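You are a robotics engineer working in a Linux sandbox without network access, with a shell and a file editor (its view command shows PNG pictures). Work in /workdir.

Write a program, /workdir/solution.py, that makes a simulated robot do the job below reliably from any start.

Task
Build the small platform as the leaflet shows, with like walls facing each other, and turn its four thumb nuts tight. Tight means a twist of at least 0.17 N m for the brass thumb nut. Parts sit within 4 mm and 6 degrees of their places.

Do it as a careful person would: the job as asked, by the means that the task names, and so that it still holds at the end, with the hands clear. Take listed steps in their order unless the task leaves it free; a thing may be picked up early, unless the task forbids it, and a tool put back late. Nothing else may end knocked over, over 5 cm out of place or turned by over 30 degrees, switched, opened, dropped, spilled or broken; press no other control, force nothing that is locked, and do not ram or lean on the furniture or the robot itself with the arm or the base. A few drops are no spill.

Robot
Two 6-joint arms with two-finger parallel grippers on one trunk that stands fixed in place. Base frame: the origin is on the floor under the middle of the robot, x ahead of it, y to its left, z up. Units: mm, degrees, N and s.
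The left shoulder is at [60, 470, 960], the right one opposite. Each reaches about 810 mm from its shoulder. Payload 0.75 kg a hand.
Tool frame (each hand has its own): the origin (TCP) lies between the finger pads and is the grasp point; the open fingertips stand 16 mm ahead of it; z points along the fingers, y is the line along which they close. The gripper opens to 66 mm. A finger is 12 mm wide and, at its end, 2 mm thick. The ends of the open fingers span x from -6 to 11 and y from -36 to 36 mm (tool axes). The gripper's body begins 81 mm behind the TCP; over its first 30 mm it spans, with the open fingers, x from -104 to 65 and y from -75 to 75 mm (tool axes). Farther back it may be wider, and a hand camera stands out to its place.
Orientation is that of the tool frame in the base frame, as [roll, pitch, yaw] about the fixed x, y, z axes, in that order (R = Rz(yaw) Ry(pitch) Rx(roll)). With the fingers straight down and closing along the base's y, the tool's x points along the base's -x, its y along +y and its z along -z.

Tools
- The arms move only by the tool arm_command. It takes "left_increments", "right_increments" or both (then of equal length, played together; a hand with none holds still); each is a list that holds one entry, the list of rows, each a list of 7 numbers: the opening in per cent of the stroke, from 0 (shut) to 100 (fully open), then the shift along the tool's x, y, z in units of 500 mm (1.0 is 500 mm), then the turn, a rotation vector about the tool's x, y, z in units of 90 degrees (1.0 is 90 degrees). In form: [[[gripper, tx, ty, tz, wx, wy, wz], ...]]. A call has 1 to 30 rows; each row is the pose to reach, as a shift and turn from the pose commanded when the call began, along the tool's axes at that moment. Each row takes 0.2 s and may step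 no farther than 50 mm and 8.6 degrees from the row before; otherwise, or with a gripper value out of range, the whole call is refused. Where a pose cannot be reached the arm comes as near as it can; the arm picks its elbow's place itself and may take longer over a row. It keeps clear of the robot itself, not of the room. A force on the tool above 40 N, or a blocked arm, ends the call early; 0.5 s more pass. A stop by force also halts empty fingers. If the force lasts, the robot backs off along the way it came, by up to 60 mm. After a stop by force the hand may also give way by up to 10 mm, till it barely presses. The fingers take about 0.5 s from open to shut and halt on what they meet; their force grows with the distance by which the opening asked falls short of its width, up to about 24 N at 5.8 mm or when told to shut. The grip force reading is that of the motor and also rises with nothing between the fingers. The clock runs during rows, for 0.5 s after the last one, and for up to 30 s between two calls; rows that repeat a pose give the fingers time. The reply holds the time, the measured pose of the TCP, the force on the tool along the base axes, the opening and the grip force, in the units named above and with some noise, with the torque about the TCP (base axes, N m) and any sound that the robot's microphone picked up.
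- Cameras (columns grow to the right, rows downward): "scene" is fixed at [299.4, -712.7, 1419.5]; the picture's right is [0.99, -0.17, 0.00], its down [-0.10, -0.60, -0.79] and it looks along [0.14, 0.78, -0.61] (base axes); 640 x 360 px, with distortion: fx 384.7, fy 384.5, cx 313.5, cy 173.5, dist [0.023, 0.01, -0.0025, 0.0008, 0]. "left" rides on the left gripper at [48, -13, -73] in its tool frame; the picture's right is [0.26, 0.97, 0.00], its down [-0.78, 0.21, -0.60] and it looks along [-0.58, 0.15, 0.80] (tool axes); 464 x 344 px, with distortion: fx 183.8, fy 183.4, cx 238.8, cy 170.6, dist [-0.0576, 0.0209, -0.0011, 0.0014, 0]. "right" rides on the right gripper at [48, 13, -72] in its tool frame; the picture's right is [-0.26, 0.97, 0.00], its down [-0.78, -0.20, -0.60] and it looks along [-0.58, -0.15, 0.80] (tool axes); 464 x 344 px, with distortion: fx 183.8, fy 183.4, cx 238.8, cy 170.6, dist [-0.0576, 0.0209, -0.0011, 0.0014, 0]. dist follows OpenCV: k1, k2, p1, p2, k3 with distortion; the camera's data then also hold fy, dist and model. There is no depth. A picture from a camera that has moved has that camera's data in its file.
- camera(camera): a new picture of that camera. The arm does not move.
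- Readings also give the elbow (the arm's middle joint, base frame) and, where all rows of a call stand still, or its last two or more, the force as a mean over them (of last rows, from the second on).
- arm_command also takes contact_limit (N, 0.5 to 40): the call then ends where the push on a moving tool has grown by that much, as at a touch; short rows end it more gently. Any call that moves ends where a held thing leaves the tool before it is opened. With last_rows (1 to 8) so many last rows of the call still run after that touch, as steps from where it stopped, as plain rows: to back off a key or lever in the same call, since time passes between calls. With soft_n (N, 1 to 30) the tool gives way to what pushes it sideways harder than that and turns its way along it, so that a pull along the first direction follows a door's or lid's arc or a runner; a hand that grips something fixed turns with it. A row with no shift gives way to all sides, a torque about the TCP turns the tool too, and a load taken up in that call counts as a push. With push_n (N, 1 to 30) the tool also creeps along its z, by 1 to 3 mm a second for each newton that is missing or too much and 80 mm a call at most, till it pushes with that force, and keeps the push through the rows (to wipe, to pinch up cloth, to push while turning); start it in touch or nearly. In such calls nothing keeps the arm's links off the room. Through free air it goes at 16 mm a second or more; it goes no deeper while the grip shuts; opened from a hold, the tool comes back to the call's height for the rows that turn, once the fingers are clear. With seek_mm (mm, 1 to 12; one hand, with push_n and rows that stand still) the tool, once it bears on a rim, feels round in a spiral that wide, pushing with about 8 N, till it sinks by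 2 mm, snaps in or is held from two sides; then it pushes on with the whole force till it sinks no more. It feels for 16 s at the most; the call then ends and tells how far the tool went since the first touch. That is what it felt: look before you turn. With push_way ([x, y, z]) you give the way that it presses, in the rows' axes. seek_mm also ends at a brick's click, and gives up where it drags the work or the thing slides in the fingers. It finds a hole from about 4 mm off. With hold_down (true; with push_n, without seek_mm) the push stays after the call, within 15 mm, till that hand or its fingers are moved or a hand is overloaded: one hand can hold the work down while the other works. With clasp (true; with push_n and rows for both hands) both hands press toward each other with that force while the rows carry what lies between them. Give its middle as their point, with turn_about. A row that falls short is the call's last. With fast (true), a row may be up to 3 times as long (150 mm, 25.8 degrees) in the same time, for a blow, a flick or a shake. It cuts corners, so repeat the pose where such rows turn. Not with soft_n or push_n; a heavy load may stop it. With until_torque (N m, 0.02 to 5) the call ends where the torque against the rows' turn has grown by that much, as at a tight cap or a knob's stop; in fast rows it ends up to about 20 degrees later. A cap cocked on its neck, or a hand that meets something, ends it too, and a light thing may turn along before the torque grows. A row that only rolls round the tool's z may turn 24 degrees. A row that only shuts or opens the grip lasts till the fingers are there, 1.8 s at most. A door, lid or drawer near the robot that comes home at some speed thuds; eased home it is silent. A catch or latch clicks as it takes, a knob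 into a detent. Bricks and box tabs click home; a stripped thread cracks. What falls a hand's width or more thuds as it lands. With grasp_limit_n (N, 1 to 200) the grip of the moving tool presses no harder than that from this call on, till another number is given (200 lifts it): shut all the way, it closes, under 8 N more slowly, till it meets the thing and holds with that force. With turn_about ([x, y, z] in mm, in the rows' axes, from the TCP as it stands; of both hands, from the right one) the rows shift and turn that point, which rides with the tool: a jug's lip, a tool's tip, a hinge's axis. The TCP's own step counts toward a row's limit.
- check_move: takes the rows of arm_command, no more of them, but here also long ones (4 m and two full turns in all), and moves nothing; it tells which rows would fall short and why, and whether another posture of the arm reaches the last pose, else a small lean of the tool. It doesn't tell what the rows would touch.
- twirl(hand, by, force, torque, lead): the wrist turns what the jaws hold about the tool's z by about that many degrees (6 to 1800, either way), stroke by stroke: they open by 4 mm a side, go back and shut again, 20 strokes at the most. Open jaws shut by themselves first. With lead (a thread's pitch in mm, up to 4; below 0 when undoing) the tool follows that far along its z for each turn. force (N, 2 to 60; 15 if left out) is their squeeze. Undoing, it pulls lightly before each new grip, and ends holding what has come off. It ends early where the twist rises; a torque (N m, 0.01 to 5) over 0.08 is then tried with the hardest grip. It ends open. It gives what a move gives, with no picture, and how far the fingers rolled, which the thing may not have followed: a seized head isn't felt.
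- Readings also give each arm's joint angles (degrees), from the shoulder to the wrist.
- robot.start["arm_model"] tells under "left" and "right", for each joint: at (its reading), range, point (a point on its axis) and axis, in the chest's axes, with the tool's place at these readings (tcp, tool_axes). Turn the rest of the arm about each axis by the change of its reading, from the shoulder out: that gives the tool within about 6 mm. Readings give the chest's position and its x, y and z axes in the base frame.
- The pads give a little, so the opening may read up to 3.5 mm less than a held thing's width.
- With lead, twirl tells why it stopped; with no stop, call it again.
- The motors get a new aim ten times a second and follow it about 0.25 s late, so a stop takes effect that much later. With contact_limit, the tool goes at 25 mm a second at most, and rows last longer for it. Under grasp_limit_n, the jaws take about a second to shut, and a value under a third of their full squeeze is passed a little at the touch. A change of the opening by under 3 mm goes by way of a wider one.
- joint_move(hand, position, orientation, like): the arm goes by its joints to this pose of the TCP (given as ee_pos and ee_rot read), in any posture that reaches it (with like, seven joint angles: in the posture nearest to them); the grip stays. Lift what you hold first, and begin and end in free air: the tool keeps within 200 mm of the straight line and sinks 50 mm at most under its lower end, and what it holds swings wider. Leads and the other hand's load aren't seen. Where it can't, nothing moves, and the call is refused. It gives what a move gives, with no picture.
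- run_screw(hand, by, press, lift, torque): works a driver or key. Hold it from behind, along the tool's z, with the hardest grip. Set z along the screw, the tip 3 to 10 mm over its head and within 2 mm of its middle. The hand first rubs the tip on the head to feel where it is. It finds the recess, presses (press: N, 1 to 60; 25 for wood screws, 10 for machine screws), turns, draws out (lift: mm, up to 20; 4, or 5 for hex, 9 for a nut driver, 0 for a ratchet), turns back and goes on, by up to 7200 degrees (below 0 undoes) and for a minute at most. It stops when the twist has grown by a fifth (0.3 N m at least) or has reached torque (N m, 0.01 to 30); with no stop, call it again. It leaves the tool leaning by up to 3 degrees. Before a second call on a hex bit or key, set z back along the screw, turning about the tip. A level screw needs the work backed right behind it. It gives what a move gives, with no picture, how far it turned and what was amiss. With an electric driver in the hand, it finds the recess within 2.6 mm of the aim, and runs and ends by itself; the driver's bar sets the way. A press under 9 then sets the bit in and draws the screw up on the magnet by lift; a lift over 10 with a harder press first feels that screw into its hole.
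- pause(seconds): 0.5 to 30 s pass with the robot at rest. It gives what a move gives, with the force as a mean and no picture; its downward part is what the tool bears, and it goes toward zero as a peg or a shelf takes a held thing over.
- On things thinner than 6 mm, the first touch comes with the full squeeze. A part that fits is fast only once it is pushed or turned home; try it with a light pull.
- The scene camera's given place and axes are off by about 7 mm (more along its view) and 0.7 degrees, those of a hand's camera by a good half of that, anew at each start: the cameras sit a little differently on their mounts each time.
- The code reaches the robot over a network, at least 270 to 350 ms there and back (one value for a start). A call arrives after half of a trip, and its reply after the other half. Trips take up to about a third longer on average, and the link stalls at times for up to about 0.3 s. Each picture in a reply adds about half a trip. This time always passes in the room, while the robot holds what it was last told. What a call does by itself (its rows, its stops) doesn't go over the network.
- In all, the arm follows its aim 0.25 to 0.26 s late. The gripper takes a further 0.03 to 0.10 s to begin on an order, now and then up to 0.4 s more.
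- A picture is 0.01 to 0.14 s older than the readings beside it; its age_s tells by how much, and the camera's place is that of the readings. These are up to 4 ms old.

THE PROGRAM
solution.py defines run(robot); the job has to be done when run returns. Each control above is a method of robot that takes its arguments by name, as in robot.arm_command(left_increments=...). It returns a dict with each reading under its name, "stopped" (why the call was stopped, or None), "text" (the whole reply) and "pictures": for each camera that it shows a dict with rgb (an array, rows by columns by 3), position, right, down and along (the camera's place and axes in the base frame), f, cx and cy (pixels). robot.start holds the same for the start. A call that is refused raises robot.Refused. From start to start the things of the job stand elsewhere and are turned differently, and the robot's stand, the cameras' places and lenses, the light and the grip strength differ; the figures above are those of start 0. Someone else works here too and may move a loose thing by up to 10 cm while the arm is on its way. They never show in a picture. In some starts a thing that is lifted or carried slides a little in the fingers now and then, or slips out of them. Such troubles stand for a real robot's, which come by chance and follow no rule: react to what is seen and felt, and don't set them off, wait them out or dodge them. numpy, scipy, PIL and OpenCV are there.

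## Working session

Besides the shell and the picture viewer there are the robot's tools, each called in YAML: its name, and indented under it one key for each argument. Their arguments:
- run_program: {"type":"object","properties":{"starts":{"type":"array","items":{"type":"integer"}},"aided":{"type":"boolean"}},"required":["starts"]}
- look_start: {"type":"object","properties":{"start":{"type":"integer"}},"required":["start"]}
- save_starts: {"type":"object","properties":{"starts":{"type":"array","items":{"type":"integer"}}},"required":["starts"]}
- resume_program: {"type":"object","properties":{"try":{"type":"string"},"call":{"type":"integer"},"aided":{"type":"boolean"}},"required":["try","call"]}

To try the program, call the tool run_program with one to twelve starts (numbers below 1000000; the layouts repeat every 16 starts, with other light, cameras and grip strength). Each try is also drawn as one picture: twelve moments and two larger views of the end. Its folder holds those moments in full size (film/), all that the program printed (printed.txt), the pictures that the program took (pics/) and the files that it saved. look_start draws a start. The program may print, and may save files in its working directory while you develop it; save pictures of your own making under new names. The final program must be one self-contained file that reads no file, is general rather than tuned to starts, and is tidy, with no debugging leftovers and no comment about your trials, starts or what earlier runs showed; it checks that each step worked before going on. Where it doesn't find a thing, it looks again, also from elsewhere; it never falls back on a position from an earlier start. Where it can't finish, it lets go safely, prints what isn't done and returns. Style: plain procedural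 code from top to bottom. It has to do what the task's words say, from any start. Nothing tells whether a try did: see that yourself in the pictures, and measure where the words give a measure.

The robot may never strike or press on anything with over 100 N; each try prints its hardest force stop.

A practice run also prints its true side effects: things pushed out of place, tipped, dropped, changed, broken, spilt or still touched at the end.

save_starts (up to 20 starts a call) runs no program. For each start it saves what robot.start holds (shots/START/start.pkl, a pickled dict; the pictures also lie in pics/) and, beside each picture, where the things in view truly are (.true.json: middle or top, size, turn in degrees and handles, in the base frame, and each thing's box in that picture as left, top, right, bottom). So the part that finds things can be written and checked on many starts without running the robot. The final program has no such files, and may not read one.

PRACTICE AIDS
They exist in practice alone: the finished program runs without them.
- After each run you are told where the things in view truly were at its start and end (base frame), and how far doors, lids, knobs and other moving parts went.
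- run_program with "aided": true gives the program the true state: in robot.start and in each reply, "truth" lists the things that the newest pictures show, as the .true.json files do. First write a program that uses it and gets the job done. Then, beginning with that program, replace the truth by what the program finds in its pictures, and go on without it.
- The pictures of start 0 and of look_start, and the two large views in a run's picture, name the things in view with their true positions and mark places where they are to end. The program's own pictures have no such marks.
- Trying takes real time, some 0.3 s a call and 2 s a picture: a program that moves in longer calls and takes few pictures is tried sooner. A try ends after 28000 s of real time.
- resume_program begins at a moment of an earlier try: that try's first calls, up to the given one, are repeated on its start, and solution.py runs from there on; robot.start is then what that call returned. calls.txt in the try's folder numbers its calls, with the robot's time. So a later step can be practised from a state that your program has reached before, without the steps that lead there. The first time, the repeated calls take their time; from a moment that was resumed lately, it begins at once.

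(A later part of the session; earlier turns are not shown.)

```bash
cd /workdir; cat src/p3_vision.py src/p4_finding.py
```

```text
# ---------------------------------------------------------------- edge models
# A model is a table of edge points: place, direction, the normals of the two faces that meet there,
# and, for the outline of a round bar, its signed radius (the place is then on the axis).

def straight_edge(a, b, face1, face2, count, radius=0.0, trim=0.0):
    a, b = np.array(a, float), np.array(b, float)
    along = trim + (1 - 2 * trim) * (np.arange(count)[:, None] + 0.5) / count
    return np.hstack([a + along * (b - a), np.tile(np.r_[unit(b - a), face1, face2, radius], (count, 1))])


def round_bar(a, b, radius, count):
    return np.vstack([straight_edge(a, b, Z, Z, count, side * radius) for side in (1, -1)])


def round_edge(centre, radius, count, face, outer=False):
    angles = np.arange(count) * 2 * np.pi / count
    out, faces = np.c_[np.cos(angles), np.sin(angles), np.zeros(count)], np.tile(face, (count, 1))
    return np.hstack([centre + radius * out, np.cross(Z, out), out if outer else faces, faces, np.zeros((count, 1))])


def square_edge(centre, half_x, half_y, counts, face, outer=False):
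    corners = centre + CORNERS * [half_x, half_y, 0]
    return np.vstack([straight_edge(corners[k], corners[(k + 1) % 4], out if outer else face, face, counts[k % 2])
                      for k, out in enumerate([Y, -X, -Y, X])])


def block_edges(kind, counts):
    half_x, half_y, height = SIZE[kind]
    uprights = [straight_edge(c * [half_x, half_y, 0], c * [half_x, half_y, 0] + Z * height, c * X, c * Y, counts[2])
                for c in CORNERS]
    return np.vstack([square_edge(Z * height, half_x, half_y, counts, Z, True),
                      square_edge(Z * 0, half_x, half_y, counts, -Z, True)] + uprights)


def moved_edges(edges, T):
    return np.hstack([apply(T, edges[:, :3]), (edges[:, 3:12].reshape(-1, 3) @ T[:3, :3].T).reshape(-1, 9), edges[:, 12:]])


def fourfold(parts):
    return np.vstack([moved_edges(np.vstack(parts), flat(0, 0, k * 90 * DEG, 0)) for k in range(4)])


def post_edges():
    half, slot, floor = 12.4, 3.5, 6.5
    side = [straight_edge([half, half, 0], [half, half, 100], X, Y, 16)]
    side += [straight_edge([half, s * slot, 0], [half, s * slot, 100], X, X, 8) for s in (1, -1)]
    for z, face in ((0, -Z), (100, Z)):
        side.append(straight_edge([floor, -slot, z], [floor, slot, z], face, face, 1))
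        for s in (1, -1):
            side.append(straight_edge([half, s * slot, z], [half, s * half, z], X, face, 3, trim=0.1))
            side.append(straight_edge([half, s * slot, z], [floor, s * slot, z], face, face, 1))
    return np.vstack([fourfold(side), round_edge(Z * 100, 3.6, 8, Z), round_edge(Z * 0, 3.6, 8, -Z)])


def finger_edges(gap):
    edges = []
    for s in (1, -1):
        far_tip, near_tip, far_root, back_tip, back_root = (np.array(
            [[-1.96, 0, 15.9], [8.06, 0, 15.9], [-26.88, 6.98, -55], [8.06, 2.34, 15.9], [17.1, 20.6, -27.5]])
            + Y * gap / 2) * [1, s, 1]
        edges += [straight_edge(far_tip, far_root, -s * Y, -s * Y, 24, trim=0.03),
                  straight_edge(far_tip, near_tip, -s * Y, -s * Y, 4, trim=0.15),
                  straight_edge(back_tip, back_root, X, X, 16, trim=0.05)]
    return np.vstack(edges)


ROD = np.array([ROD_AT, ROD_AT, 0])
EDGES = {
    "base": np.vstack([block_edges("base", (24, 24, 1)),
                       fourfold([square_edge(ROD + Z * BASE_TOP, 13.4, 13.4, (3, 3), Z),
                                 round_bar(ROD + Z * 16, ROD + Z * 110, 3, 14),
                                 round_bar(ROD + Z * 112, ROD + Z * 126, 3, 6)])]),
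    "post": post_edges(),
    "panel": block_edges("panel", (24, 1, 16)),
    "plate": np.vstack([block_edges("plate", (24, 24, 1)), fourfold([round_edge(ROD + Z * 6, 4.3, 10, Z)])]
                       + [square_edge(np.array([0, y, 6]), 20, 12, (7, 5), Z) for y in (26, -26)]),
    "nut": np.vstack([round_edge(Z * 16, 12.1, 24, Z, True), round_edge(Z * 0, 12.1, 24, -Z, True),
                      round_edge(Z * 16, 3.2, 10, Z), round_edge(Z * 0, 3.2, 10, -Z),
                      round_bar(Z * 0, Z * 16, 12.1, 4)]),
}
RACK_SLOTS = [pose(np.eye(3), [0, y, 8]) for y in (-60, -20, 20, 60)]
EDGES["rack"] = np.vstack([square_edge(slot[:3, 3] + Z * 95, 60, 2.4, (16, 1), Z) for slot in RACK_SLOTS]
                          + [straight_edge(slot[:3, 3] + [x, 0, 65], slot[:3, 3] + [x, 0, 95], Z, Z, 6)
                             for slot in RACK_SLOTS for x in (60, -60)])
# A finger as two convex pieces, with y counted from its pad.
FINGER_PIECES = [
    np.array([[-2, 0, 16], [8, 0, 16], [-2, 2.4, 16], [8, 2.4, 16],
              [-23, 5.8, -43], [20.3, 5.8, -43], [-23, 27, -43], [20.3, 27, -43]]),
    np.array([[x, y, z] for x, z in ((-23, -42), (20, -40), (26, -45), (29, -52), (26, -62), (24, -85), (-24, -85),
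                                     (-28, -58)) for y in (6, 33)])]


def new_thing(kind, T, **more):
    return {"kind": kind, "T": T, "edges": EDGES.get(kind), "size": SIZE.get(kind), "seat": None, **more}


def middle_of(thing):
    return apply(thing["T"], Z * thing["size"][2] / 2)


def box_corners(thing):
    floor = CORNERS * thing["size"]
    return np.vstack([floor, floor + Z * thing["size"][2]])


# ---------------------------------------------------------------- pictures

def to_pixels(shot, points):
    """Pixels of points given in the camera's frame."""
    side = np.hypot(points[..., 0], points[..., 1])
    depth = np.maximum(points[..., 2], side / 3 + 1e-6)
    x, y = points[..., 0] / depth, points[..., 1] / depth
    k1, k2, p1, p2, k3 = shot["dist"]
    r = x * x + y * y
    gain = 1 + r * (k1 + r * (k2 + r * k3))
    bent = np.stack([x * gain + 2 * p1 * x * y + p2 * (r + 2 * x * x),
                     y * gain + p1 * (r + 2 * y * y) + 2 * p2 * x * y], -1)
    return bent * shot["focal"] + shot["centre"]


def project(shot, points):
    return to_pixels(shot, apply(inverse(shot["T"]), points))


def sample(image, pixels, *layers):
    """The image's values at the nearest pixels; beyond its border, the border's."""
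    cols = np.clip(np.rint(pixels[..., 0]), 0, image.shape[1] - 1).astype(np.intp)
    rows = np.clip(np.rint(pixels[..., 1]), 0, image.shape[0] - 1).astype(np.intp)
    return image[(rows, cols) + layers]


def place_shot(shot):
    """Sets a picture's camera pose from its arm's calibration."""
    shot["fingers"]["T"] = tool_at(shot["arm"], shot["q"])
    shot["T"] = shot["fingers"]["T"] @ shot["arm"]["mount"]


def mask_fingers(shot):
    """Notes which pixels show the room and not the hand's own fingers."""
    free = np.zeros(shot["rgb"].shape[:2], np.uint8)
    free[1:-25, 1:-1] = 1
    for side in (1, -1):
        for piece in FINGER_PIECES:
            corners = apply(inverse(shot["arm"]["mount"]), (piece + Y * shot["gap"] / 2) * [1, side, 1])
            points = np.linspace(corners[:, None], corners[None], 12).reshape(-1, 3)
            pixels = to_pixels(shot, points[points[:, 2] > 0.5 * np.hypot(points[:, 0], points[:, 1])])
            if len(pixels) > 2:
                cv2.fillConvexPoly(free, cv2.convexHull(np.rint(pixels).astype(np.int32)), 0)
    shot["free"] = cv2.erode(free, np.ones((5, 5), np.uint8)) > 0


def ramp(value, low, high):
    return np.clip((value - low) / (high - low), 0, 1)


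def colour_maps(rgb):
    """How much each pixel looks like each material, from -1 (the wooden table) to 1."""
    red, green, blue = np.log(cv2.GaussianBlur(rgb.astype(np.float32), (0, 0), 0.7) + 4).transpose(2, 0, 1)
    warmth, yellow = red - blue, green - blue
    lit = ramp(green, 3.2, 3.6)
    plate = ramp(red - green, 0.6, 0.9)
    wood = ramp(warmth, 0.25, 0.5) * (1 - plate) * lit
    usual = np.median(yellow[wood > 0.9]) if np.sum(wood > 0.9) > 500 else 0.55
    maps = {"grey": (1 - wood - plate) * lit - wood, "red": 2 * plate - 1,
            "brass": 2 * ramp(yellow - usual, 0.15, 0.35) * (1 - plate) - 1,
            "dull": 2 * np.maximum(ramp(yellow / usual, 0.85, 0.55), 1 - lit) - 1}
    return {name: np.float16(values) for name, values in maps.items()}


def edge_maps(channels):
    """For eight directions, how clear an edge running that way lies at or next to each pixel."""
    dx, dy = (cv2.Sobel(channels, -1, *order) / 8 for order in ((1, 0), (0, 1)))
    xx, xy, yy = (np.sum(a * b, 2) / (channels[..., 0] + 0.08) ** 2 for a, b in ((dx, dx), (dx, dy), (dy, dy)))
    maps = []
    for angle in np.arange(8) * np.pi / 8:
        across = xx * np.sin(angle) ** 2 - xy * np.sin(2 * angle) + yy * np.cos(angle) ** 2
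        clear = (across / (xx + yy + 1e-9)) ** 3 * across / (across + 0.12 ** 2)
        maps.append(cv2.GaussianBlur(np.uint8(255 * np.clip(clear, 0, 1)), (0, 0), 0.8))
    return np.stack(maps, -1)


def new_shot(arm, picture):
    rgb = np.asarray(picture["rgb"])
    light = (rgb.astype(np.float32) / 128) ** 2.2  # blur is even in linear light, so edges are located there
    channels = light @ np.array([[0.33, 1.5, 0], [0.34, -1.5, 1.5], [0.33, 0, -1.5]], np.float32)
    channels = cv2.GaussianBlur(channels, (0, 0), 0.6)
    shot = {"arm": arm, "q": arm["q"].copy(), "gap": arm["gap"], "rgb": rgb, "dist": np.array(picture["dist"]),
            "focal": np.array([picture["f"], picture["fy"]]), "centre": np.array([picture["cx"], picture["cy"]]),
            "channels": channels, "edge maps": edge_maps(channels), "colours": colour_maps(rgb),
            "fingers": new_thing("fingers", None, edges=finger_edges(arm["gap"]))}
    place_shot(shot)
    mask_fingers(shot)
    return shot


def take_shot(arm):
    return new_shot(arm, arm["robot"].camera(camera=arm["name"])["pictures"][arm["name"]])


# ---------------------------------------------------------------- fitting models to pictures

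def hidden(eye, points, things):
    """Which points lie behind or inside one of the things, seen from the eye."""
    result = np.zeros(len(points), bool)
    for thing in things:
        R = thing["T"][:3, :3]
        half = np.array(thing["size"]) * ([0.75, 0.75, 0.5] if thing["kind"] == "nut" else [1, 1, 0.5]) - 0.7
        start, way = (eye - middle_of(thing)) @ R, (points - eye) @ R + 1e-9
        a, b = (-half - start) / way, (half - start) / way
        enter, leave = np.minimum(a, b).max(1), np.maximum(a, b).min(1)
        result |= (enter < leave) & (enter < 1) & (leave > 0)
    return result


def seen_edges(shot, thing, others):
    """Places and directions, in the thing's frame, of its edge points that the picture should show."""
    edges, eye = thing["edges"], shot["T"][:3, 3]
    view, way, radius = apply(inverse(thing["T"]), eye) - edges[:, :3], edges[:, 3:6], edges[:, 12:]
    across = view - way * np.sum(view * way, 1, keepdims=True)
    near = np.minimum(abs(radius) / (np.linalg.norm(across, axis=1, keepdims=True) + 1e-6), 1)
    across, view = unit(across), unit(view)
    points = edges[:, :3] + radius * np.sqrt(1 - near ** 2) * np.cross(way, across) + abs(radius) * near * across
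    facing = np.maximum(np.sum(view * edges[:, 6:9], 1), np.sum(view * edges[:, 9:12], 1))
    keep = np.where(radius[:, 0] != 0, near[:, 0] < 0.7, facing > 0.06)
    placed = apply(thing["T"], points)
    if thing is not shot["fingers"]:
        keep &= sample(shot["free"], project(shot, placed))
    if keep.any():
        keep[keep] = ~hidden(eye, placed[keep], others)
    return points[keep], way[keep]


def edges_across(shot, pixels, along, width):
    """Offsets and strengths of the picture's edges on short lines across the model's edges."""
    normals = along[:, ::-1] * [1, -1]
    offsets = np.arange(-int(5 * width) - 4, int(5 * width) + 5) * 0.5
    lines = pixels[:, None] + offsets[None, :, None] * normals[:, None]
    profile = sum(cv2.remap(shot["channels"], (lines + k * along[:, None]).astype(np.float32), None,
                            cv2.INTER_CUBIC, borderMode=cv2.BORDER_REPLICATE) for k in (-1, 0, 1)) / 3
    slope = np.linalg.norm(profile[:, 2:] - profile[:, :-2], axis=2)
    before, here, after = slope[:, :-2], slope[:, 1:-1], slope[:, 2:]
    found = offsets[2:-2] + np.clip(0.25 * (after - before) / np.maximum(2 * here - before - after, 1e-6), -0.25, 0.25)
    contrast = here / (profile[:, 2:-2, 0] + 0.08)
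    strength = contrast ** 2 / (contrast ** 2 + 0.1 ** 2) * np.sqrt(np.minimum(contrast / 0.5, 1))
    return normals, found, strength * ((here >= before) & (here > after))


def fit(pairs, place, spread, widths, others):
    """Adjusts parameters until the models' edges lie on the pictures' edges.

    pairs lists (shot, thing); place(x) sets their poses from the parameters, which are expected within
    spread of zero; widths are the search widths in pixels, round by round. Returns for each pair how many
    edge points found support and how many were in view.
    """
    def relative(u):
        place(u * spread)
        return np.array([(inverse(shot["T"]) @ thing["T"])[:3].ravel() for shot, thing in pairs])

    u = np.zeros(len(spread))
    for width in widths:
        nudged = np.array([relative(u + step) for step in np.eye(len(u)) * 1e-3])
        now = relative(u)
        slopes, found, strength, owner = [], [], [], []
        for k, (shot, thing) in enumerate(pairs):
            points, ways = seen_edges(shot, thing, others)
            if not len(points):
                continue
            M = now[k].reshape(3, 4)
            seen = apply(M, points)
            pixels = to_pixels(shot, seen)
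            along = unit(to_pixels(shot, seen + 0.1 * ways @ M[:, :3].T) - pixels)
            normals, offsets, strengths = edges_across(shot, pixels, along, width)
            pull = np.sum((to_pixels(shot, seen[:, None] + 0.01 * np.eye(3)) - pixels[:, None]) * normals[:, None], 2)
            lever = (pull[:, :, None] * np.c_[points, np.ones(len(points))][:, None]).reshape(-1, 12)
            slopes.append(lever @ (nudged[:, k] - now[k]).T * 1e5)
            found.append(offsets)
            strength.append(strengths)
            owner += [k] * len(points)
        if not owner:
            return np.zeros((len(pairs), 2))
        J, found, strength, change = np.vstack(slopes), np.vstack(found), np.vstack(strength), np.zeros(len(u))
        for _ in range(6):
            weights = strength * np.exp(-0.5 * ((found - (J @ change)[:, None]) / width) ** 2)
            total = weights.sum(1)
            support = total / (total + 0.25)
            weighted = J.T * (support / (4 * width ** 2))
            change = np.linalg.solve(weighted @ J + np.eye(len(u)),
                                     weighted @ ((weights * found).sum(1) / (total + 1e-9)) - u)
        u += change
    place(u * spread)
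    return np.c_[np.bincount(owner, support * 1.25, len(pairs)), np.bincount(owner, minlength=len(pairs))]


def share(tally):
    """The share of edge points with support; low where hardly any were in view."""
    return tally[:, 0].sum() / max(tally[:, 1].sum(), 20)


def search(shots, thing, turns, shifts, others):
    """Gives a thing the one of these turns and shifts at which its edges match the pictures best."""
    start, results = thing["T"], []
    for rotvec in turns:
        thing["T"] = twisted(start, np.r_[0, 0, 0, rotvec], Z * thing["size"][2] / 2)
        total, count = np.zeros(len(shifts)), np.full(len(shifts), 15.0)
        for shot in shots:
            points, ways = seen_edges(shot, thing, others)
            stride = 1 + len(points) // 120
            M = inverse(shot["T"]) @ thing["T"]
            seen = apply(M, points[::stride])
            along = to_pixels(shot, seen + 0.1 * ways[::stride] @ M[:3, :3].T) - to_pixels(shot, seen)
            directions = np.rint(np.arctan2(along[:, 1], along[:, 0]) * 8 / np.pi).astype(int) % 8
            pixels = to_pixels(shot, np.float32(seen + (shifts @ shot["T"][:3, :3])[:, None]))
            free = sample(shot["free"], pixels) | (thing is shot["fingers"])
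            total += np.sum(sample(shot["edge maps"], pixels, directions) * free, 1) / 255
            count += free.sum(1)
        best = np.argmax(total / count)
        results.append((total[best] / count[best], shifted(thing["T"], shifts[best])))
    thing["T"] = max(results, key=lambda result: result[0])[1]


def lattice(reach, step):
    """Points step apart that fill a box with these half sides."""
    axes = [np.arange(-int(half / step), int(half / step) + 1) * step for half in reach]
    return np.stack(np.meshgrid(*axes, indexing="ij"), -1).reshape(-1, 3)


# ---------------------------------------------------------------- finding things

CELL = 4.0
GRID = np.stack(np.meshgrid(np.arange(150, 900, CELL), np.arange(-660, 660, CELL), TABLE, indexing="ij"), -1)[:, :, 0]


def seen_from_above(shots, colour, heights):
    """A map over the table of how much what stands at these heights has this colour."""
    total, weight = np.zeros(GRID.shape[:2], np.float32), np.full(GRID.shape[:2], 0.02, np.float32)
    for shot in shots:
        for height in heights:
            seen = np.float32(apply(inverse(shot["T"]), GRID + Z * height))
            pixels = to_pixels(shot, seen)
            nearness = sample(shot["free"], pixels) * 400 ** 2 / np.sum(seen ** 2, 2)
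            total += nearness * sample(shot["colours"][colour], pixels)
            weight += nearness
    return total / weight


def likely_places(plan, half_x, half_y, yaws, count):
    """Scores and poses at which a rectangle stands out best from its surroundings in a map."""
    rim = np.clip(min(half_x, half_y) / 2, 10, 24)
    span = int((np.hypot(half_x, half_y) + rim) / CELL)
    cells = lattice((span, span, 0), 1).reshape(2 * span + 1, -1, 3) * CELL
    scores = []
    for yaw in yaws:
        outside = np.max(abs(cells @ turn(Z, yaw))[..., :2] - [half_x, half_y], 2)
        inner, outer = outside < 0, (outside > 2) & (outside < rim)
        scores.append(cv2.filter2D(plan, -1, inner / inner.sum() - outer / outer.sum()))
    best, places = np.max(scores, 0), []
    for _ in range(count):
        cell = np.unravel_index(np.argmax(best), best.shape)
        places.append((best[cell], flat(*GRID[cell][:2], yaws[np.argmax([score[cell] for score in scores])])))
        best[np.linalg.norm(GRID - GRID[cell], axis=2) < min(half_x, half_y) + 12] = -2
    return places


def refine(shots, thing, spread, widths, others):
    """Fits a thing's pose, free by spread along and about the room's axes; returns its edges' share of support."""
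    start, loose = thing["T"], np.flatnonzero(spread)

    def place(x):
        thing["T"] = twisted(start, np.eye(6)[:, loose] @ x, Z * thing["size"][2] / 2)

    return share(fit([(shot, thing) for shot in shots], place, np.array(spread)[loose], widths, others))


def best_shots(shots, thing, others, count):
    """The pictures that show the most of a thing, and the largest."""
    worth = [len(seen_edges(shot, thing, others)[0]) / np.linalg.norm(shot["T"][:3, 3] - middle_of(thing))
             for shot in shots]
    return [shots[k] for k in np.argsort(worth)[::-1][:count] if worth[k] > 0]


def pin_down(shots, thing, reach, yaw_range, others):
    """Seeks a resting thing near its present pose; returns its edges' share of support."""
    others = [other for other in others if other is not thing]
    shots = best_shots(shots, thing, others, 5)
    if not shots:
        return 0.0
    yaw_step = 2.5 / np.linalg.norm((apply(thing["T"], box_corners(thing)) - middle_of(thing))[:, :2], axis=1).max()
    shifts = lattice((reach, reach, 0), 1.5 if reach < 50 else 3)
    search(shots, thing, lattice((0, 0, yaw_range), yaw_step), shifts, others)
    return refine(shots, thing, [3, 3, 0, 0, 0, yaw_step * (yaw_range > 0)], (1.5, 1.0, 0.7), others)


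# ---------------------------------------------------------------- calibration

def calibrate_mount(arm, shots):
    """Finds the camera's place on the hand from where it sees the fingers."""
    shifts = []
    for shot in shots:
        tool = shot["fingers"]["T"]
        search([shot], shot["fingers"], [Z * 0], lattice((16, 16, 16), 2) @ tool[:3, :3].T, [])
        shifts.append((inverse(tool) @ shot["fingers"]["T"])[:3, 3])
    mount = shifted(arm["mount"], -np.median(shifts, 0))

    def place(twist):
        arm["mount"] = twisted(mount, twist, inverse(mount)[:3, 3])
        for each in shots:
            place_shot(each)

    tally = fit([(shot, shot["fingers"]) for shot in shots], place, np.repeat([5, DEG], 3), (4, 3, 2, 1.2, 0.8), [])
    for shot in shots:
        mask_fingers(shot)
    return share(tally)


def all_unknowns(arms, shots, things):
    """The place function and the spread for a fit of the arms' errors together with things on the table."""
    before = [(arm["offsets"], arm["shoulder"], arm["mount"]) for arm in arms]
    poses = [thing["T"] for thing in things]

    def place(x):
        for arm, (offsets, shoulder, mount), v in zip(arms, before, x[:15 * len(arms)].reshape(-1, 15)):
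            arm.update(offsets=offsets + v[:6], shoulder=shoulder + v[6:9], mount=twisted(mount, v[9:]))
        for thing, T, v in zip(things, poses, x[15 * len(arms):].reshape(-1, 3)):
            thing["T"] = twisted(T, np.r_[v[:2], 0, 0, 0, v[2]])
        for shot in shots:
            place_shot(shot)

    arm_spread = np.r_[np.array([1.5, 0.5, 0.5, 4, 4, 4]) * DEG, 6, 6, 3, 1, 1, 1, np.full(3, 0.5 * DEG)]
    return place, np.r_[np.tile(arm_spread, len(arms)), np.tile([30, 30, 10 * DEG], len(things))]


def base_sightings(shots):
    """The pictures that show a grey square of the base's size, each with the square's pose."""
    sightings = []
    for shot in shots:
        plan = seen_from_above([shot], "grey", [BASE_TOP - 3])
        (score, T), = likely_places(plan, 91, 91, np.arange(0, 90, 6) * DEG, 1)
        if score > 1.2:
            sightings.append((shot, T))
    return sightings


def middlemost(poses):
    return min(poses, key=lambda T: sum(np.linalg.norm(T[:3, 3] - other[:3, 3]) for other in poses))


def calibrate_roughly(arms, shots, base):
    """Sets the arms' errors so that all pictures show the grey square in one place."""
    sightings = base_sightings(shots)
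    corners = CORNERS * 60 + Z * (BASE_TOP - 3)
    marks = []
    for shot, T in sightings:
        yaw = yaw_of(base["T"]) + wrap(yaw_of(T) - yaw_of(base["T"]), 90 * DEG)
        marks.append((shot, project(shot, apply(flat(*T[:2, 3], yaw), corners))))
    place, spread = all_unknowns(arms, shots, [base])

    def misses(u):
        place(u * spread)
        return np.concatenate([u] + [(project(shot, apply(base["T"], corners)) - at).ravel() / 4 for shot, at in marks])

    place(spread * least_squares(misses, np.zeros(len(spread)), loss="soft_l1", max_nfev=15).x)


def calibrate_finely(arms, shots, things, others, widths):
    pairs = [(shot, thing) for shot in shots for thing in things if len(seen_edges(shot, thing, others)[0]) > 25]
    fingers = [(shot, shot["fingers"]) for shot in shots]
    return fit(pairs + fingers, *all_unknowns(arms, shots, things), widths, others)[:len(pairs)]
```

```bash
cd /workdir; cat src/p5_room.py src/p6_handling.py
```

```text
# ---------------------------------------------------------------- keeping clear

def of_kind(world, kind):
    return [thing for thing in world["things"] if thing["kind"] == kind]


def loose(world, kind):
    return [thing for thing in of_kind(world, kind) if thing["seat"] is None]


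def all_but(world, *things):
    return [other for other in world["things"] if not any(other is thing for thing in things)]


def put_base(world, T):
    """Notes a new pose of the base, and with it of everything that is seated on it."""
    world["base"]["T"] = T
    for thing in world["things"]:
        if thing["seat"] is not None:
            thing["T"] = T @ thing["seat"]


FINGER_BALLS = np.array([[x, y, 16 - 59 * t, 3 * t] for t in np.linspace(0, 1, 11)
                         for x in np.linspace(-2 - 19 * t, 8 + 11 * t, 3 + int(3 * t))
                         for y in np.linspace(8 * t, 2.4 + 23 * t, 2 + int(2 * t))]
                        + [[x, 20, z, 15] for x in (-14, 14) for z in (-55, -72)])
BODY_BALLS = np.array([[x, y, -84, 15] for x in (-9, 9) for y in np.linspace(-58, 58, 8)]
                      + [[x, y, -79, 14] for x in (32, 52) for y in (-13, 13)]
                      + [[x, y, -116, 22] for x in (-50, -72, -90) for y in (-10, 10)]
                      + [[-8, 0, -112, 32]] + [[0, 0, z, 40] for z in (-145, -172, -200)])


def surface_points(thing, spacing=10):
    half = np.array(thing["size"]) * [1, 1, 0.5]
    axes = [np.linspace(-side, side, 2 + int(2 * side / spacing)) for side in half]
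    return np.stack(np.meshgrid(*axes), -1).reshape(-1, 3) + Z * half[2]


def room_around(world, balls, things):
    """How far these balls stay from the things and from the leaflet, which leans back from its foot."""
    points, radii = balls[:, :3], balls[:, 3]
    height = points[:, 2] - TABLE
    ahead = np.interp(points[:, 1], GRID[0, :, 1], world["far edge"]) - points[:, 0]
    least = np.min(np.maximum(0.9 * ahead + 0.4 * height, height - 270) - radii)
    for thing in things:
        beyond = abs((points - middle_of(thing)) @ thing["T"][:3, :3]) - np.array(thing["size"]) * [1, 1, 0.5]
        least = min(least, np.min(np.linalg.norm(np.maximum(beyond, 0), axis=1) - radii))
    return least


def hand_room(world, arm, T, gap, things):
    """How far hand and forearm stay from the things; below zero where they would meet the table."""
    finger = FINGER_BALLS + [0, gap / 2, 0, 0]
    balls = np.vstack([finger, finger * [1, -1, 1, 1], BODY_BALLS])
    balls[:, :3] = apply(T, balls[:, :3])
    q = backward(arm["shoulder"], T)
    forearm = balls[-1, :3] - np.arange(40, 300, 40)[:, None] * (turn(Z, q[0]) @ turn(Y, q[1] + q[2]))[:, 2]
    balls = np.vstack([balls, np.c_[forearm, np.full(len(forearm), 36)]])
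    return room_around(world, balls, things) if np.min(balls[:, 2] - 1.3 * balls[:, 3]) > TABLE else -1.0


def raised(arm, T, by):
    """A pose that much higher, drawn in towards the shoulder as far as the arm's reach demands."""
    wrist = T[:3, 3] + Z * by - T[:3, 2] * HAND - arm["shoulder"]
    excess = np.hypot(*wrist[:2]) - np.sqrt(WRIST_REACH ** 2 - wrist[2] ** 2)
    return shifted(T, Z * by - unit(wrist * [1, 1, 0]) * max(excess, 0))


def way_up(arm, T, height):
    """Joint path from a pose up to where the fingers, or what they hold, hang this high over the table."""
    lowest = T[2, 3] - FINGERTIP
    if arm["held"]:
        lowest = min(lowest, apply(T @ arm["grip"], box_corners(arm["held"]))[:, 2].min())
    rise = max(TABLE + height - lowest, 0)
    return [joints_for(arm, raised(arm, T, by) if by else T) for by in np.linspace(0, rise, 2 + int(rise / 25))]


def path_room(world, arm, path):
    things, rooms = all_but(world, arm["held"]), []
    for q in path:
        T = tool_at(arm, q)
        rooms.append(hand_room(world, arm, T, max(arm["opening"], arm["gap"]), things))
        if arm["held"]:
            points = apply(T @ arm["grip"], surface_points(arm["held"]))
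            rooms.append(room_around(world, np.c_[points, np.zeros(len(points))], things))
    return min(rooms)


def park(world, arm):
    rest = around_shoulder(arm, 0, 230, 1050)
    if np.linalg.norm(tool_at(arm)[:3, 3] - rest[:3, 3]) > 60:
        cross(world, arm, rest)


def cross(world, arm, goal):
    """Goes up, over everything and down to the goal."""
    for height in (160, 200, 240, 300):
        up, down = way_up(arm, tool_at(arm), height), way_up(arm, goal, height)[::-1]
        over = arc(arm, up[-1], down[0])
        if path_room(world, arm, over) > 15:
            break
    follow(arm, up[1:] + over + down[1:])


def travel(world, arm, goal):
    """Sends the other arm out of the way, and this one to the goal."""
    for other in world["arms"]:
        if other is not arm:
            park(world, other)
    cross(world, arm, goal)


# ---------------------------------------------------------------- taking stock

GOOD_FIT, FAIR_FIT = 0.62, 0.52
# Bearing, radius, tilt and roll of the poses from which an arm looks over its half of the table.
OVERVIEW = [(-10, 240, 0, -15), (25, 260, 0, -15), (58, 340, 0, -15), (58, 490, 18, -15), (25, 480, 18, -15),
            (-8, 460, 18, -15)]
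SECOND_OVERVIEW = [(0, 560, 25, 135), (25, 570, 25, 135), (50, 560, 25, 135), (62, 430, 5, 60), (30, 400, 0, 60),
                   (0, 380, 0, -70), (30, 540, 20, -100)]
# Tool height, tilt, roll and swing to the side of the poses from which an arm looks at one place.
CLOSE_VIEWS = [(1000, 5, -110, 0), (940, 0, -45, 0), (960, 25, 0, 40), (960, 25, 0, -40), (940, 0, 45, 0),
               (1000, 5, 110, 0)]
LYING = pose(turn(Y, 90 * DEG), [0, 0, 0])
# For each way a thing can rest: its pose over the middle of its footprint, the footprint's half sides, the
# colours it shows at heights over the table, the turns to try, and how far off in mm and degrees a hint may be.
RESTS = {
    "plate": [(flat(0, 0, yaw * DEG, 16), (80, 80), {"red": [20]}, range(0, 90, 3), 6, 3) for yaw in (0, 90)],
    "rack": [(flat(0, 0, yaw * DEG, 0) @ flat(0, y, 0, 0), (60, 63), {"dull": [60, 80, 100]}, range(0, 90, 5), 12, 12)
             for yaw in (0, 90) for y in (-24, 0, 24)],
    "post": [(np.eye(4), (12, 12), {"dull": [50, 75], "grey": [90, 99]}, [0], 6, 45),
             (shifted(LYING, [-50, 0, 12.5]), (50, 12), {"dull": [12, 24]}, range(0, 180, 10), 9, 9)],
    "nut": [(np.eye(4), (11, 11), {"brass": [12]}, [0], 6, 0),
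            (shifted(LYING, [-8, 0, 12]), (11, 11), {"brass": [12]}, [0], 6, 90)],
}
COUNT = {"plate": 1, "rack": 1, "post": 4, "nut": 4}


def view_of(arm, point, z, tilt, roll, aside):
    """A tool pose from which the hand's camera sees a point clear of the fingers; None if there is none."""
    sight = arm["mount"][:3, :3] @ [0, -0.33, 1]
    for more in range(0, 60, 5):
        R = pointing(heading_to(arm, point) + aside * DEG, (tilt + more) * DEG, roll * DEG)
        eye, way = R @ arm["mount"][:3, 3], R @ sight
        T = pose(R, point - eye + way * (z + eye[2] - point[2]) / way[2])
        if way[2] < -0.3 and reachable(arm, shifted(T, Z * 30)):
            return T
    return None


def look_from(world, arm, poses):
    shots = []
    if not arm["held"]:
        arm["opening"] = STROKE
    for T in poses:
        if T is not None and hand_room(world, arm, T, STROKE, all_but(world, arm["held"])) > 15:
            travel(world, arm, T)
            shots.append(take_shot(arm))
    return shots


def look_over(world, arm, views):
    return look_from(world, arm, [around_shoulder(arm, bearing * DEG, radius, 1060, tilt * DEG, roll * DEG * arm["side"])
                                  for bearing, radius, tilt, roll in views])


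def look_at(world, arm, point, views):
    return look_from(world, arm, [view_of(arm, point, *view) for view in views])


def overlaps(thing, others):
    return any(hidden(middle_of(a) + 0.01, middle_of(a)[None], [b])[0]
               for other in others for a, b in ((thing, other), (other, thing)))


def find(world, shots, kind):
    """Adds those missing things of a kind that the pictures show."""
    found, plans = [], {}
    for rest, half, colours, yaws, reach, yaw_range in RESTS[kind]:
        if str(colours) not in plans:
            plans[str(colours)] = np.mean([seen_from_above(shots, *item) for item in colours.items()], 0)
        for score, T in likely_places(plans[str(colours)], *half, np.array(yaws) * DEG, 3 * COUNT[kind] - 2):
            thing = new_thing(kind, T @ rest)
            if score > 0.35 and not overlaps(thing, world["things"]):
                found.append((pin_down(shots, thing, reach, yaw_range * DEG, world["things"]), thing))
    for support, thing in sorted(found, key=lambda item: -item[0]):
        if support > GOOD_FIT and len(of_kind(world, kind)) < COUNT[kind] and not overlaps(thing, world["things"]):
            world["things"].append(thing)
            log("found", kind, P(thing["T"]), round(support, 2))


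def find_table_edges(world, shots):
    """Notes, for each y, where the free table begins and where the leaflet or the wall ends it."""
    plan = seen_from_above(shots, "dull", [0])
    for thing in world["things"]:
        plan[np.all(abs(apply(inverse(thing["T"]), GRID))[..., :2] < np.add(thing["size"][:2], 10), 2)] = -1
    run, ys = np.cumsum(plan, 0), GRID[0, :, 1]
    slope, middle = theilslopes(GRID[np.argmax(run[:70], 0), 0, 0][50:-50], ys[50:-50])[:2]
    world["near edge"] = middle + slope * ys
    run = np.cumsum(plan - 0.5, 0)
    world["far edge"] = minimum_filter1d(median_filter(GRID[np.argmin(run, 0), 0, 0], 21), 9)


def brightness(shots, panel, others):
    points = apply(panel["T"], [[x, y, 85] for x in (-40, 0, 40) for y in (-2.5, 2.5)])
    values = []
    for shot in shots:
        pixels = project(shot, points)
        shown = sample(shot["free"], pixels) & ~hidden(shot["T"][:3, 3], points, others)
        values += list(sample(shot["rgb"], pixels[shown]).mean(1))
    return np.median(values) if values else 0.0


def stock_rack(world, shots, rack):
    """Adds the panels that stand in the rack; the two lighter ones are the white ones."""
    panels = [new_thing("panel", rack["T"] @ slot) for slot in RACK_SLOTS]
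    world["things"] += panels
    panels.sort(key=lambda panel: brightness(shots, panel, world["things"]))
    log("panels", [brightness(shots, panel, world["things"]) for panel in panels])
    for panel, colour in zip(panels, ("black", "black", "white", "white")):
        panel["colour"] = colour


def missing(world):
    return [kind for kind in COUNT if len(of_kind(world, kind)) < COUNT[kind]]


def take_stock(world, shots, rounds):
    """Finds the missing things in the pictures, and takes more from other places as long as any are missing."""
    for arm, views in [(None, None)] + [(arm, views) for views in rounds for arm in world["arms"]]:
        if views and missing(world):
            shots += look_over(world, arm, views)
        for kind in missing(world):
            find(world, shots, kind)
            if kind == "rack" and of_kind(world, "rack"):
                stock_rack(world, shots, of_kind(world, "rack")[0])


def survey(world):
    """Calibrates both arms on the base, and finds all parts."""
    arms, shots = world["arms"], []
    for arm in arms:
        own = look_over(world, arm, OVERVIEW)
        open_to(arm, 25)
        own.append(take_shot(arm))
        if calibrate_mount(arm, own) < GOOD_FIT:
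            raise Trouble(f"the {arm['name']} camera does not show the fingers")
        shots += own
    sightings = base_sightings(shots)
    base = world["base"] = new_thing("base", middlemost([T for _, T in sightings]))
    for arm in arms[::-1]:
        shots += look_at(world, arm, base["T"][:3, 3] + Z * 25, CLOSE_VIEWS)
    for _ in range(2):
        calibrate_roughly(arms, shots, base)
    log("calibrated", share(calibrate_finely(arms, shots, [base], [base], (4, 3, 2, 1.2, 0.8))))
    world["things"] = [base] + [new_thing("rod", None, seat=pose(np.eye(3), c * ROD_AT)) for c in CORNERS]
    put_base(world, base["T"])
    take_stock(world, shots, [SECOND_OVERVIEW])
    marks = [thing for thing in world["things"] if thing["kind"] in ("base", "plate", "post", "nut")]
    log("calibrated", share(calibrate_finely(arms, shots, marks, world["things"], (1.2, 0.8, 0.6))))
    put_base(world, base["T"])
    world["things"] += [new_thing("rest", shifted(plate["T"], -Z * 16)) for plate in of_kind(world, "plate")]
    find_table_edges(world, shots)


# ---------------------------------------------------------------- ways to grip

# The height at which a part is gripped, the point of the pads that takes it there, its width, and the opening
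# with which the fingers go round it. They close along the part's y.
GRIPS = {"post": (86, (3, 0, 6), 25, 48), "panel": (83, (3, 0, 6), 5, 26), "plate": (3, (3, 0, 8), 28, 44),
         "nut": (8, (3, 0, 12), 24, 44)}
# How far a part sinks from where it first meets the assembly to its seat.
ENTRY = {"post": ROD_TOP - POCKET_FLOOR, "panel": POST_TOP - BASE_TOP, "plate": ROD_TOP - POST_TOP,
         "nut": ROD_TOP - THREAD_TOP}
TURNS_ALIKE = {"post": 4, "panel": 2, "plate": 2, "nut": 12}
SEATS = {"post": [pose(np.eye(3), corner * ROD_AT + Z * POCKET_FLOOR) for corner in CORNERS],
         "panel": [flat(0, 0, k * 90 * DEG, BASE_TOP) @ flat(0, ROD_AT, 0, 0) for k in (0, 2, 1, 3)],
         "plate": [flat(0, 0, k * 90 * DEG, POST_TOP) for k in (1, 0)],
         "nut": [pose(np.eye(3), corner * ROD_AT + Z * THREAD_TOP) for corner in CORNERS]}
IMPOSSIBLE = 100.0


def new_grasp(kind, tilt, offset=0, twist=0):
    """The tool's pose on a part: tilted about the closing line, off the part's middle, or askew on it."""
    height, pad = GRIPS[kind][:2]
    R = pointing(twist * DEG, tilt * DEG)
    return {"T": pose(R, Z * height - X * offset - R @ pad),
            "cost": (tilt / 25) ** 2 + (tilt < 0) + offset / 20 + abs(twist),
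            "seats": not twist and abs(tilt) <= 40}


GRASPS = {"post": [new_grasp("post", tilt) for tilt in range(-50, 71, 10)]
          + [new_grasp("post", tilt, 0, twist) for tilt in (50, 60, 70) for twist in (-14, -7, 7, 14)],
          "panel": [new_grasp("panel", tilt, offset) for tilt in range(0, 41, 10) for offset in (0, 35)],
          "plate": [new_grasp("plate", tilt) for tilt in range(0, 41, 10)],
          "nut": [new_grasp("nut", tilt) for tilt in (-45, -25, 0, 12, 24, 36, 45, 55, 65)]}


def alike(kind, T):
    """All poses in which a part fills the same room as in T."""
    over = pose(turn(Y, np.pi), Z * SIZE[kind][2])
    return [T @ flip @ flat(0, 0, 2 * np.pi * k / TURNS_ALIKE[kind], 0)
            for flip in (np.eye(4), over) for k in range(TURNS_ALIKE[kind])]


def ways(world, arm, part, T, numbers, lift):
    """For each of these grasps by which the arm can lift the part from T: a cost, and the pose alike to use."""
    kind, others, best = part["kind"], all_but(world, part, *of_kind(world, "rest")), {}
    poses = alike(kind, T)
    for number in numbers:
        grasp, options = GRASPS[kind][number], []
        for same in poses:
            tool = same @ grasp["T"]
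            if tool[2, 2] > -0.3 or abs(tool[2, 1]) > 0.4:
                continue
            span = max(stretch(arm, tool), stretch(arm, shifted(tool, Z * lift)))
            if span < WRIST_REACH and reachable(arm, tool) and reachable(arm, raised(arm, tool, 170)):
                q = joints_for(arm, tool) / DEG
                options.append((grasp["cost"] + (q[5] / 140) ** 4 + (q[3] / 60) ** 2 + 2 * ramp(span, 560, 600), same))
        for cost, same in sorted(options, key=lambda option: option[0]):
            if cost < best.get(number, [np.inf])[0]:
                room = min(hand_room(world, arm, raised(arm, same @ grasp["T"], up), GRIPS[kind][3], others)
                           for up in (2, 30, 60, 100))
                cost += 3 * ramp(room, 12, 2)
                if room > 1 and cost < best.get(number, [np.inf])[0]:
                    best[number] = cost, same
    return best


def ways_to_pick(world, arm, part):
    return ways(world, arm, part, part["T"], range(len(GRASPS[part["kind"]])), 35)


def ways_to_seat(world, arm, part, seat):
    numbers = [number for number, grasp in enumerate(GRASPS[part["kind"]]) if grasp["seats"]]
    return ways(world, arm, part, world["base"]["T"] @ seat, numbers, ENTRY[part["kind"]] + 8)


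# ---------------------------------------------------------------- picking and putting down

def miss(arm, T):
    """How far the tool, or the foot of what it holds, is from where T would have it."""
    point = arm["grip"][:3, 3] if arm["held"] else Z * 8
    return apply(tool_at(arm), point) - apply(T, point)


def nudge_to(arm, T, within):
    """Repeats short moves till the hand is close to T."""
    for _ in range(5):
        if np.linalg.norm(miss(arm, T) * [1, 1, 0.7]) < within:
            break
        move(arm, T, 3)
        log("  nudge", miss(arm, T))


def has_hold(arm):
    return bool(arm["held"]) and arm["gap"] > 0.8 * GRIPS[arm["held"]["kind"]][2] - 2.5


def check_grip(world, arm, shot):
    """Measures how the part sits in the fingers."""
    part, grip, tool = arm["held"], arm["grip"], tool_at(arm)

    def place(twist):
        arm["grip"] = twisted(grip, twist, Z * GRIPS[part["kind"]][0])
        part["T"] = tool @ arm["grip"]

    spread = np.array([3, 0.7, 3, DEG, 4 * DEG, 1.5 * DEG])
    support = share(fit([(shot, part)], place, spread, (5, 3, 2, 1.2, 0.8), all_but(world, part)))
    log("  grip", round(support, 2), P(arm["grip"] @ inverse(grip)), "gap", arm["gap"], true_place(part))
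    snap(shot, [part], world["things"])
    if not has_hold(arm) or support < 0.4:
        raise Trouble(f"the {part['kind']} is not in the fingers as it should be")


def pick(world, arm, part, T, number):
    """Grips a part, which stands as in T, and lifts it a little."""
    kind, grasp = part["kind"], GRASPS[part["kind"]][number]["T"]
    part["T"], arm["opening"] = T, GRIPS[kind][3]
    travel(world, arm, raised(arm, T @ grasp, 55))
    shot = take_shot(arm)
    support = pin_down([shot], part, 9, 0 if kind == "nut" else 9 * DEG, world["things"])
    log("pick", kind, arm["name"], round(lean_of(grasp) / DEG), P(T), round(support, 2), P(inverse(T) @ part["T"]), true_place(part))
    snap(shot, [part], world["things"])
    if support < FAIR_FIT:
        raise Trouble(f"the {kind} is not where it was")
    part["home"] = part["T"]
    goal = part["T"] @ grasp
    above = raised(arm, goal, 35)
    follow(arm, line(arm, tool_at(arm), above, 15) + line(arm, above, shifted(goal, Z * 3), 6))
    nudge_to(arm, goal, 1.5)
    open_to(arm, 0)
    arm["held"], arm["grip"] = part, inverse(tool_at(arm)) @ part["T"]
    log("  shut", arm["gap"], miss(arm, goal))
    move(arm, above, 6)
    check_grip(world, arm, take_shot(arm))


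def holding(arm, T, height=0.0):
    """The tool pose that holds the part as in T, or that much higher."""
    return shifted(T @ inverse(arm["grip"]), Z * height)


def height_over(arm, T):
    return miss(arm, holding(arm, T))[2]


def push_home(world, arm, T):
    """Lowers the part until it rests as in T, easing it on where it catches."""
    catches = 0
    while catches < 5:
        height = height_over(arm, T)
        goal = max(height - 35, 6) if height > 11 else -3
        move(arm, holding(arm, T, goal), 5 if goal > 0 else 2)
        log("  down", round(goal), miss(arm, holding(arm, T)), arm["force"])
        if height_over(arm, T) > goal + 4.8:
            catches += 1
            wiggle(arm, holding(arm, T, height_over(arm, T) - 5), 1.5 + 0.4 * catches)
            log("  wiggle", miss(arm, holding(arm, T)), arm["force"])
        if goal < 0:
            check_grip(world, arm, take_shot(arm))
            if height_over(arm, T) < 2.5:
                return
            catches += 0.5
    raise Trouble(f"the {arm['held']['kind']} does not go all the way down")


def let_go(arm):
    kind, arm["held"] = arm["held"]["kind"], None
    open_to(arm, GRIPS[kind][3] - 4)
    move(arm, raised(arm, tool_at(arm), 60), 10)


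def put_down(world, arm, T):
    part = arm["held"]
    travel(world, arm, raised(arm, holding(arm, T), 30))
    check_grip(world, arm, take_shot(arm))
    nudge_to(arm, holding(arm, T, 27), 2)
    push_home(world, arm, T)
    let_go(arm)
    part["T"] = shifted(T, (part["T"] - T)[:3, 3] * [1, 1, 0])
    shot = take_shot(arm)
    support = pin_down([shot], part, 9, 0 if part["kind"] == "nut" else 12 * DEG, world["things"])
    log("put", P(T), "stands", round(support, 2), P(inverse(T) @ part["T"]))
    snap(shot, [part], world["things"])
    if support < FAIR_FIT:
        raise Trouble(f"the {part['kind']} does not stand where it was put")
```

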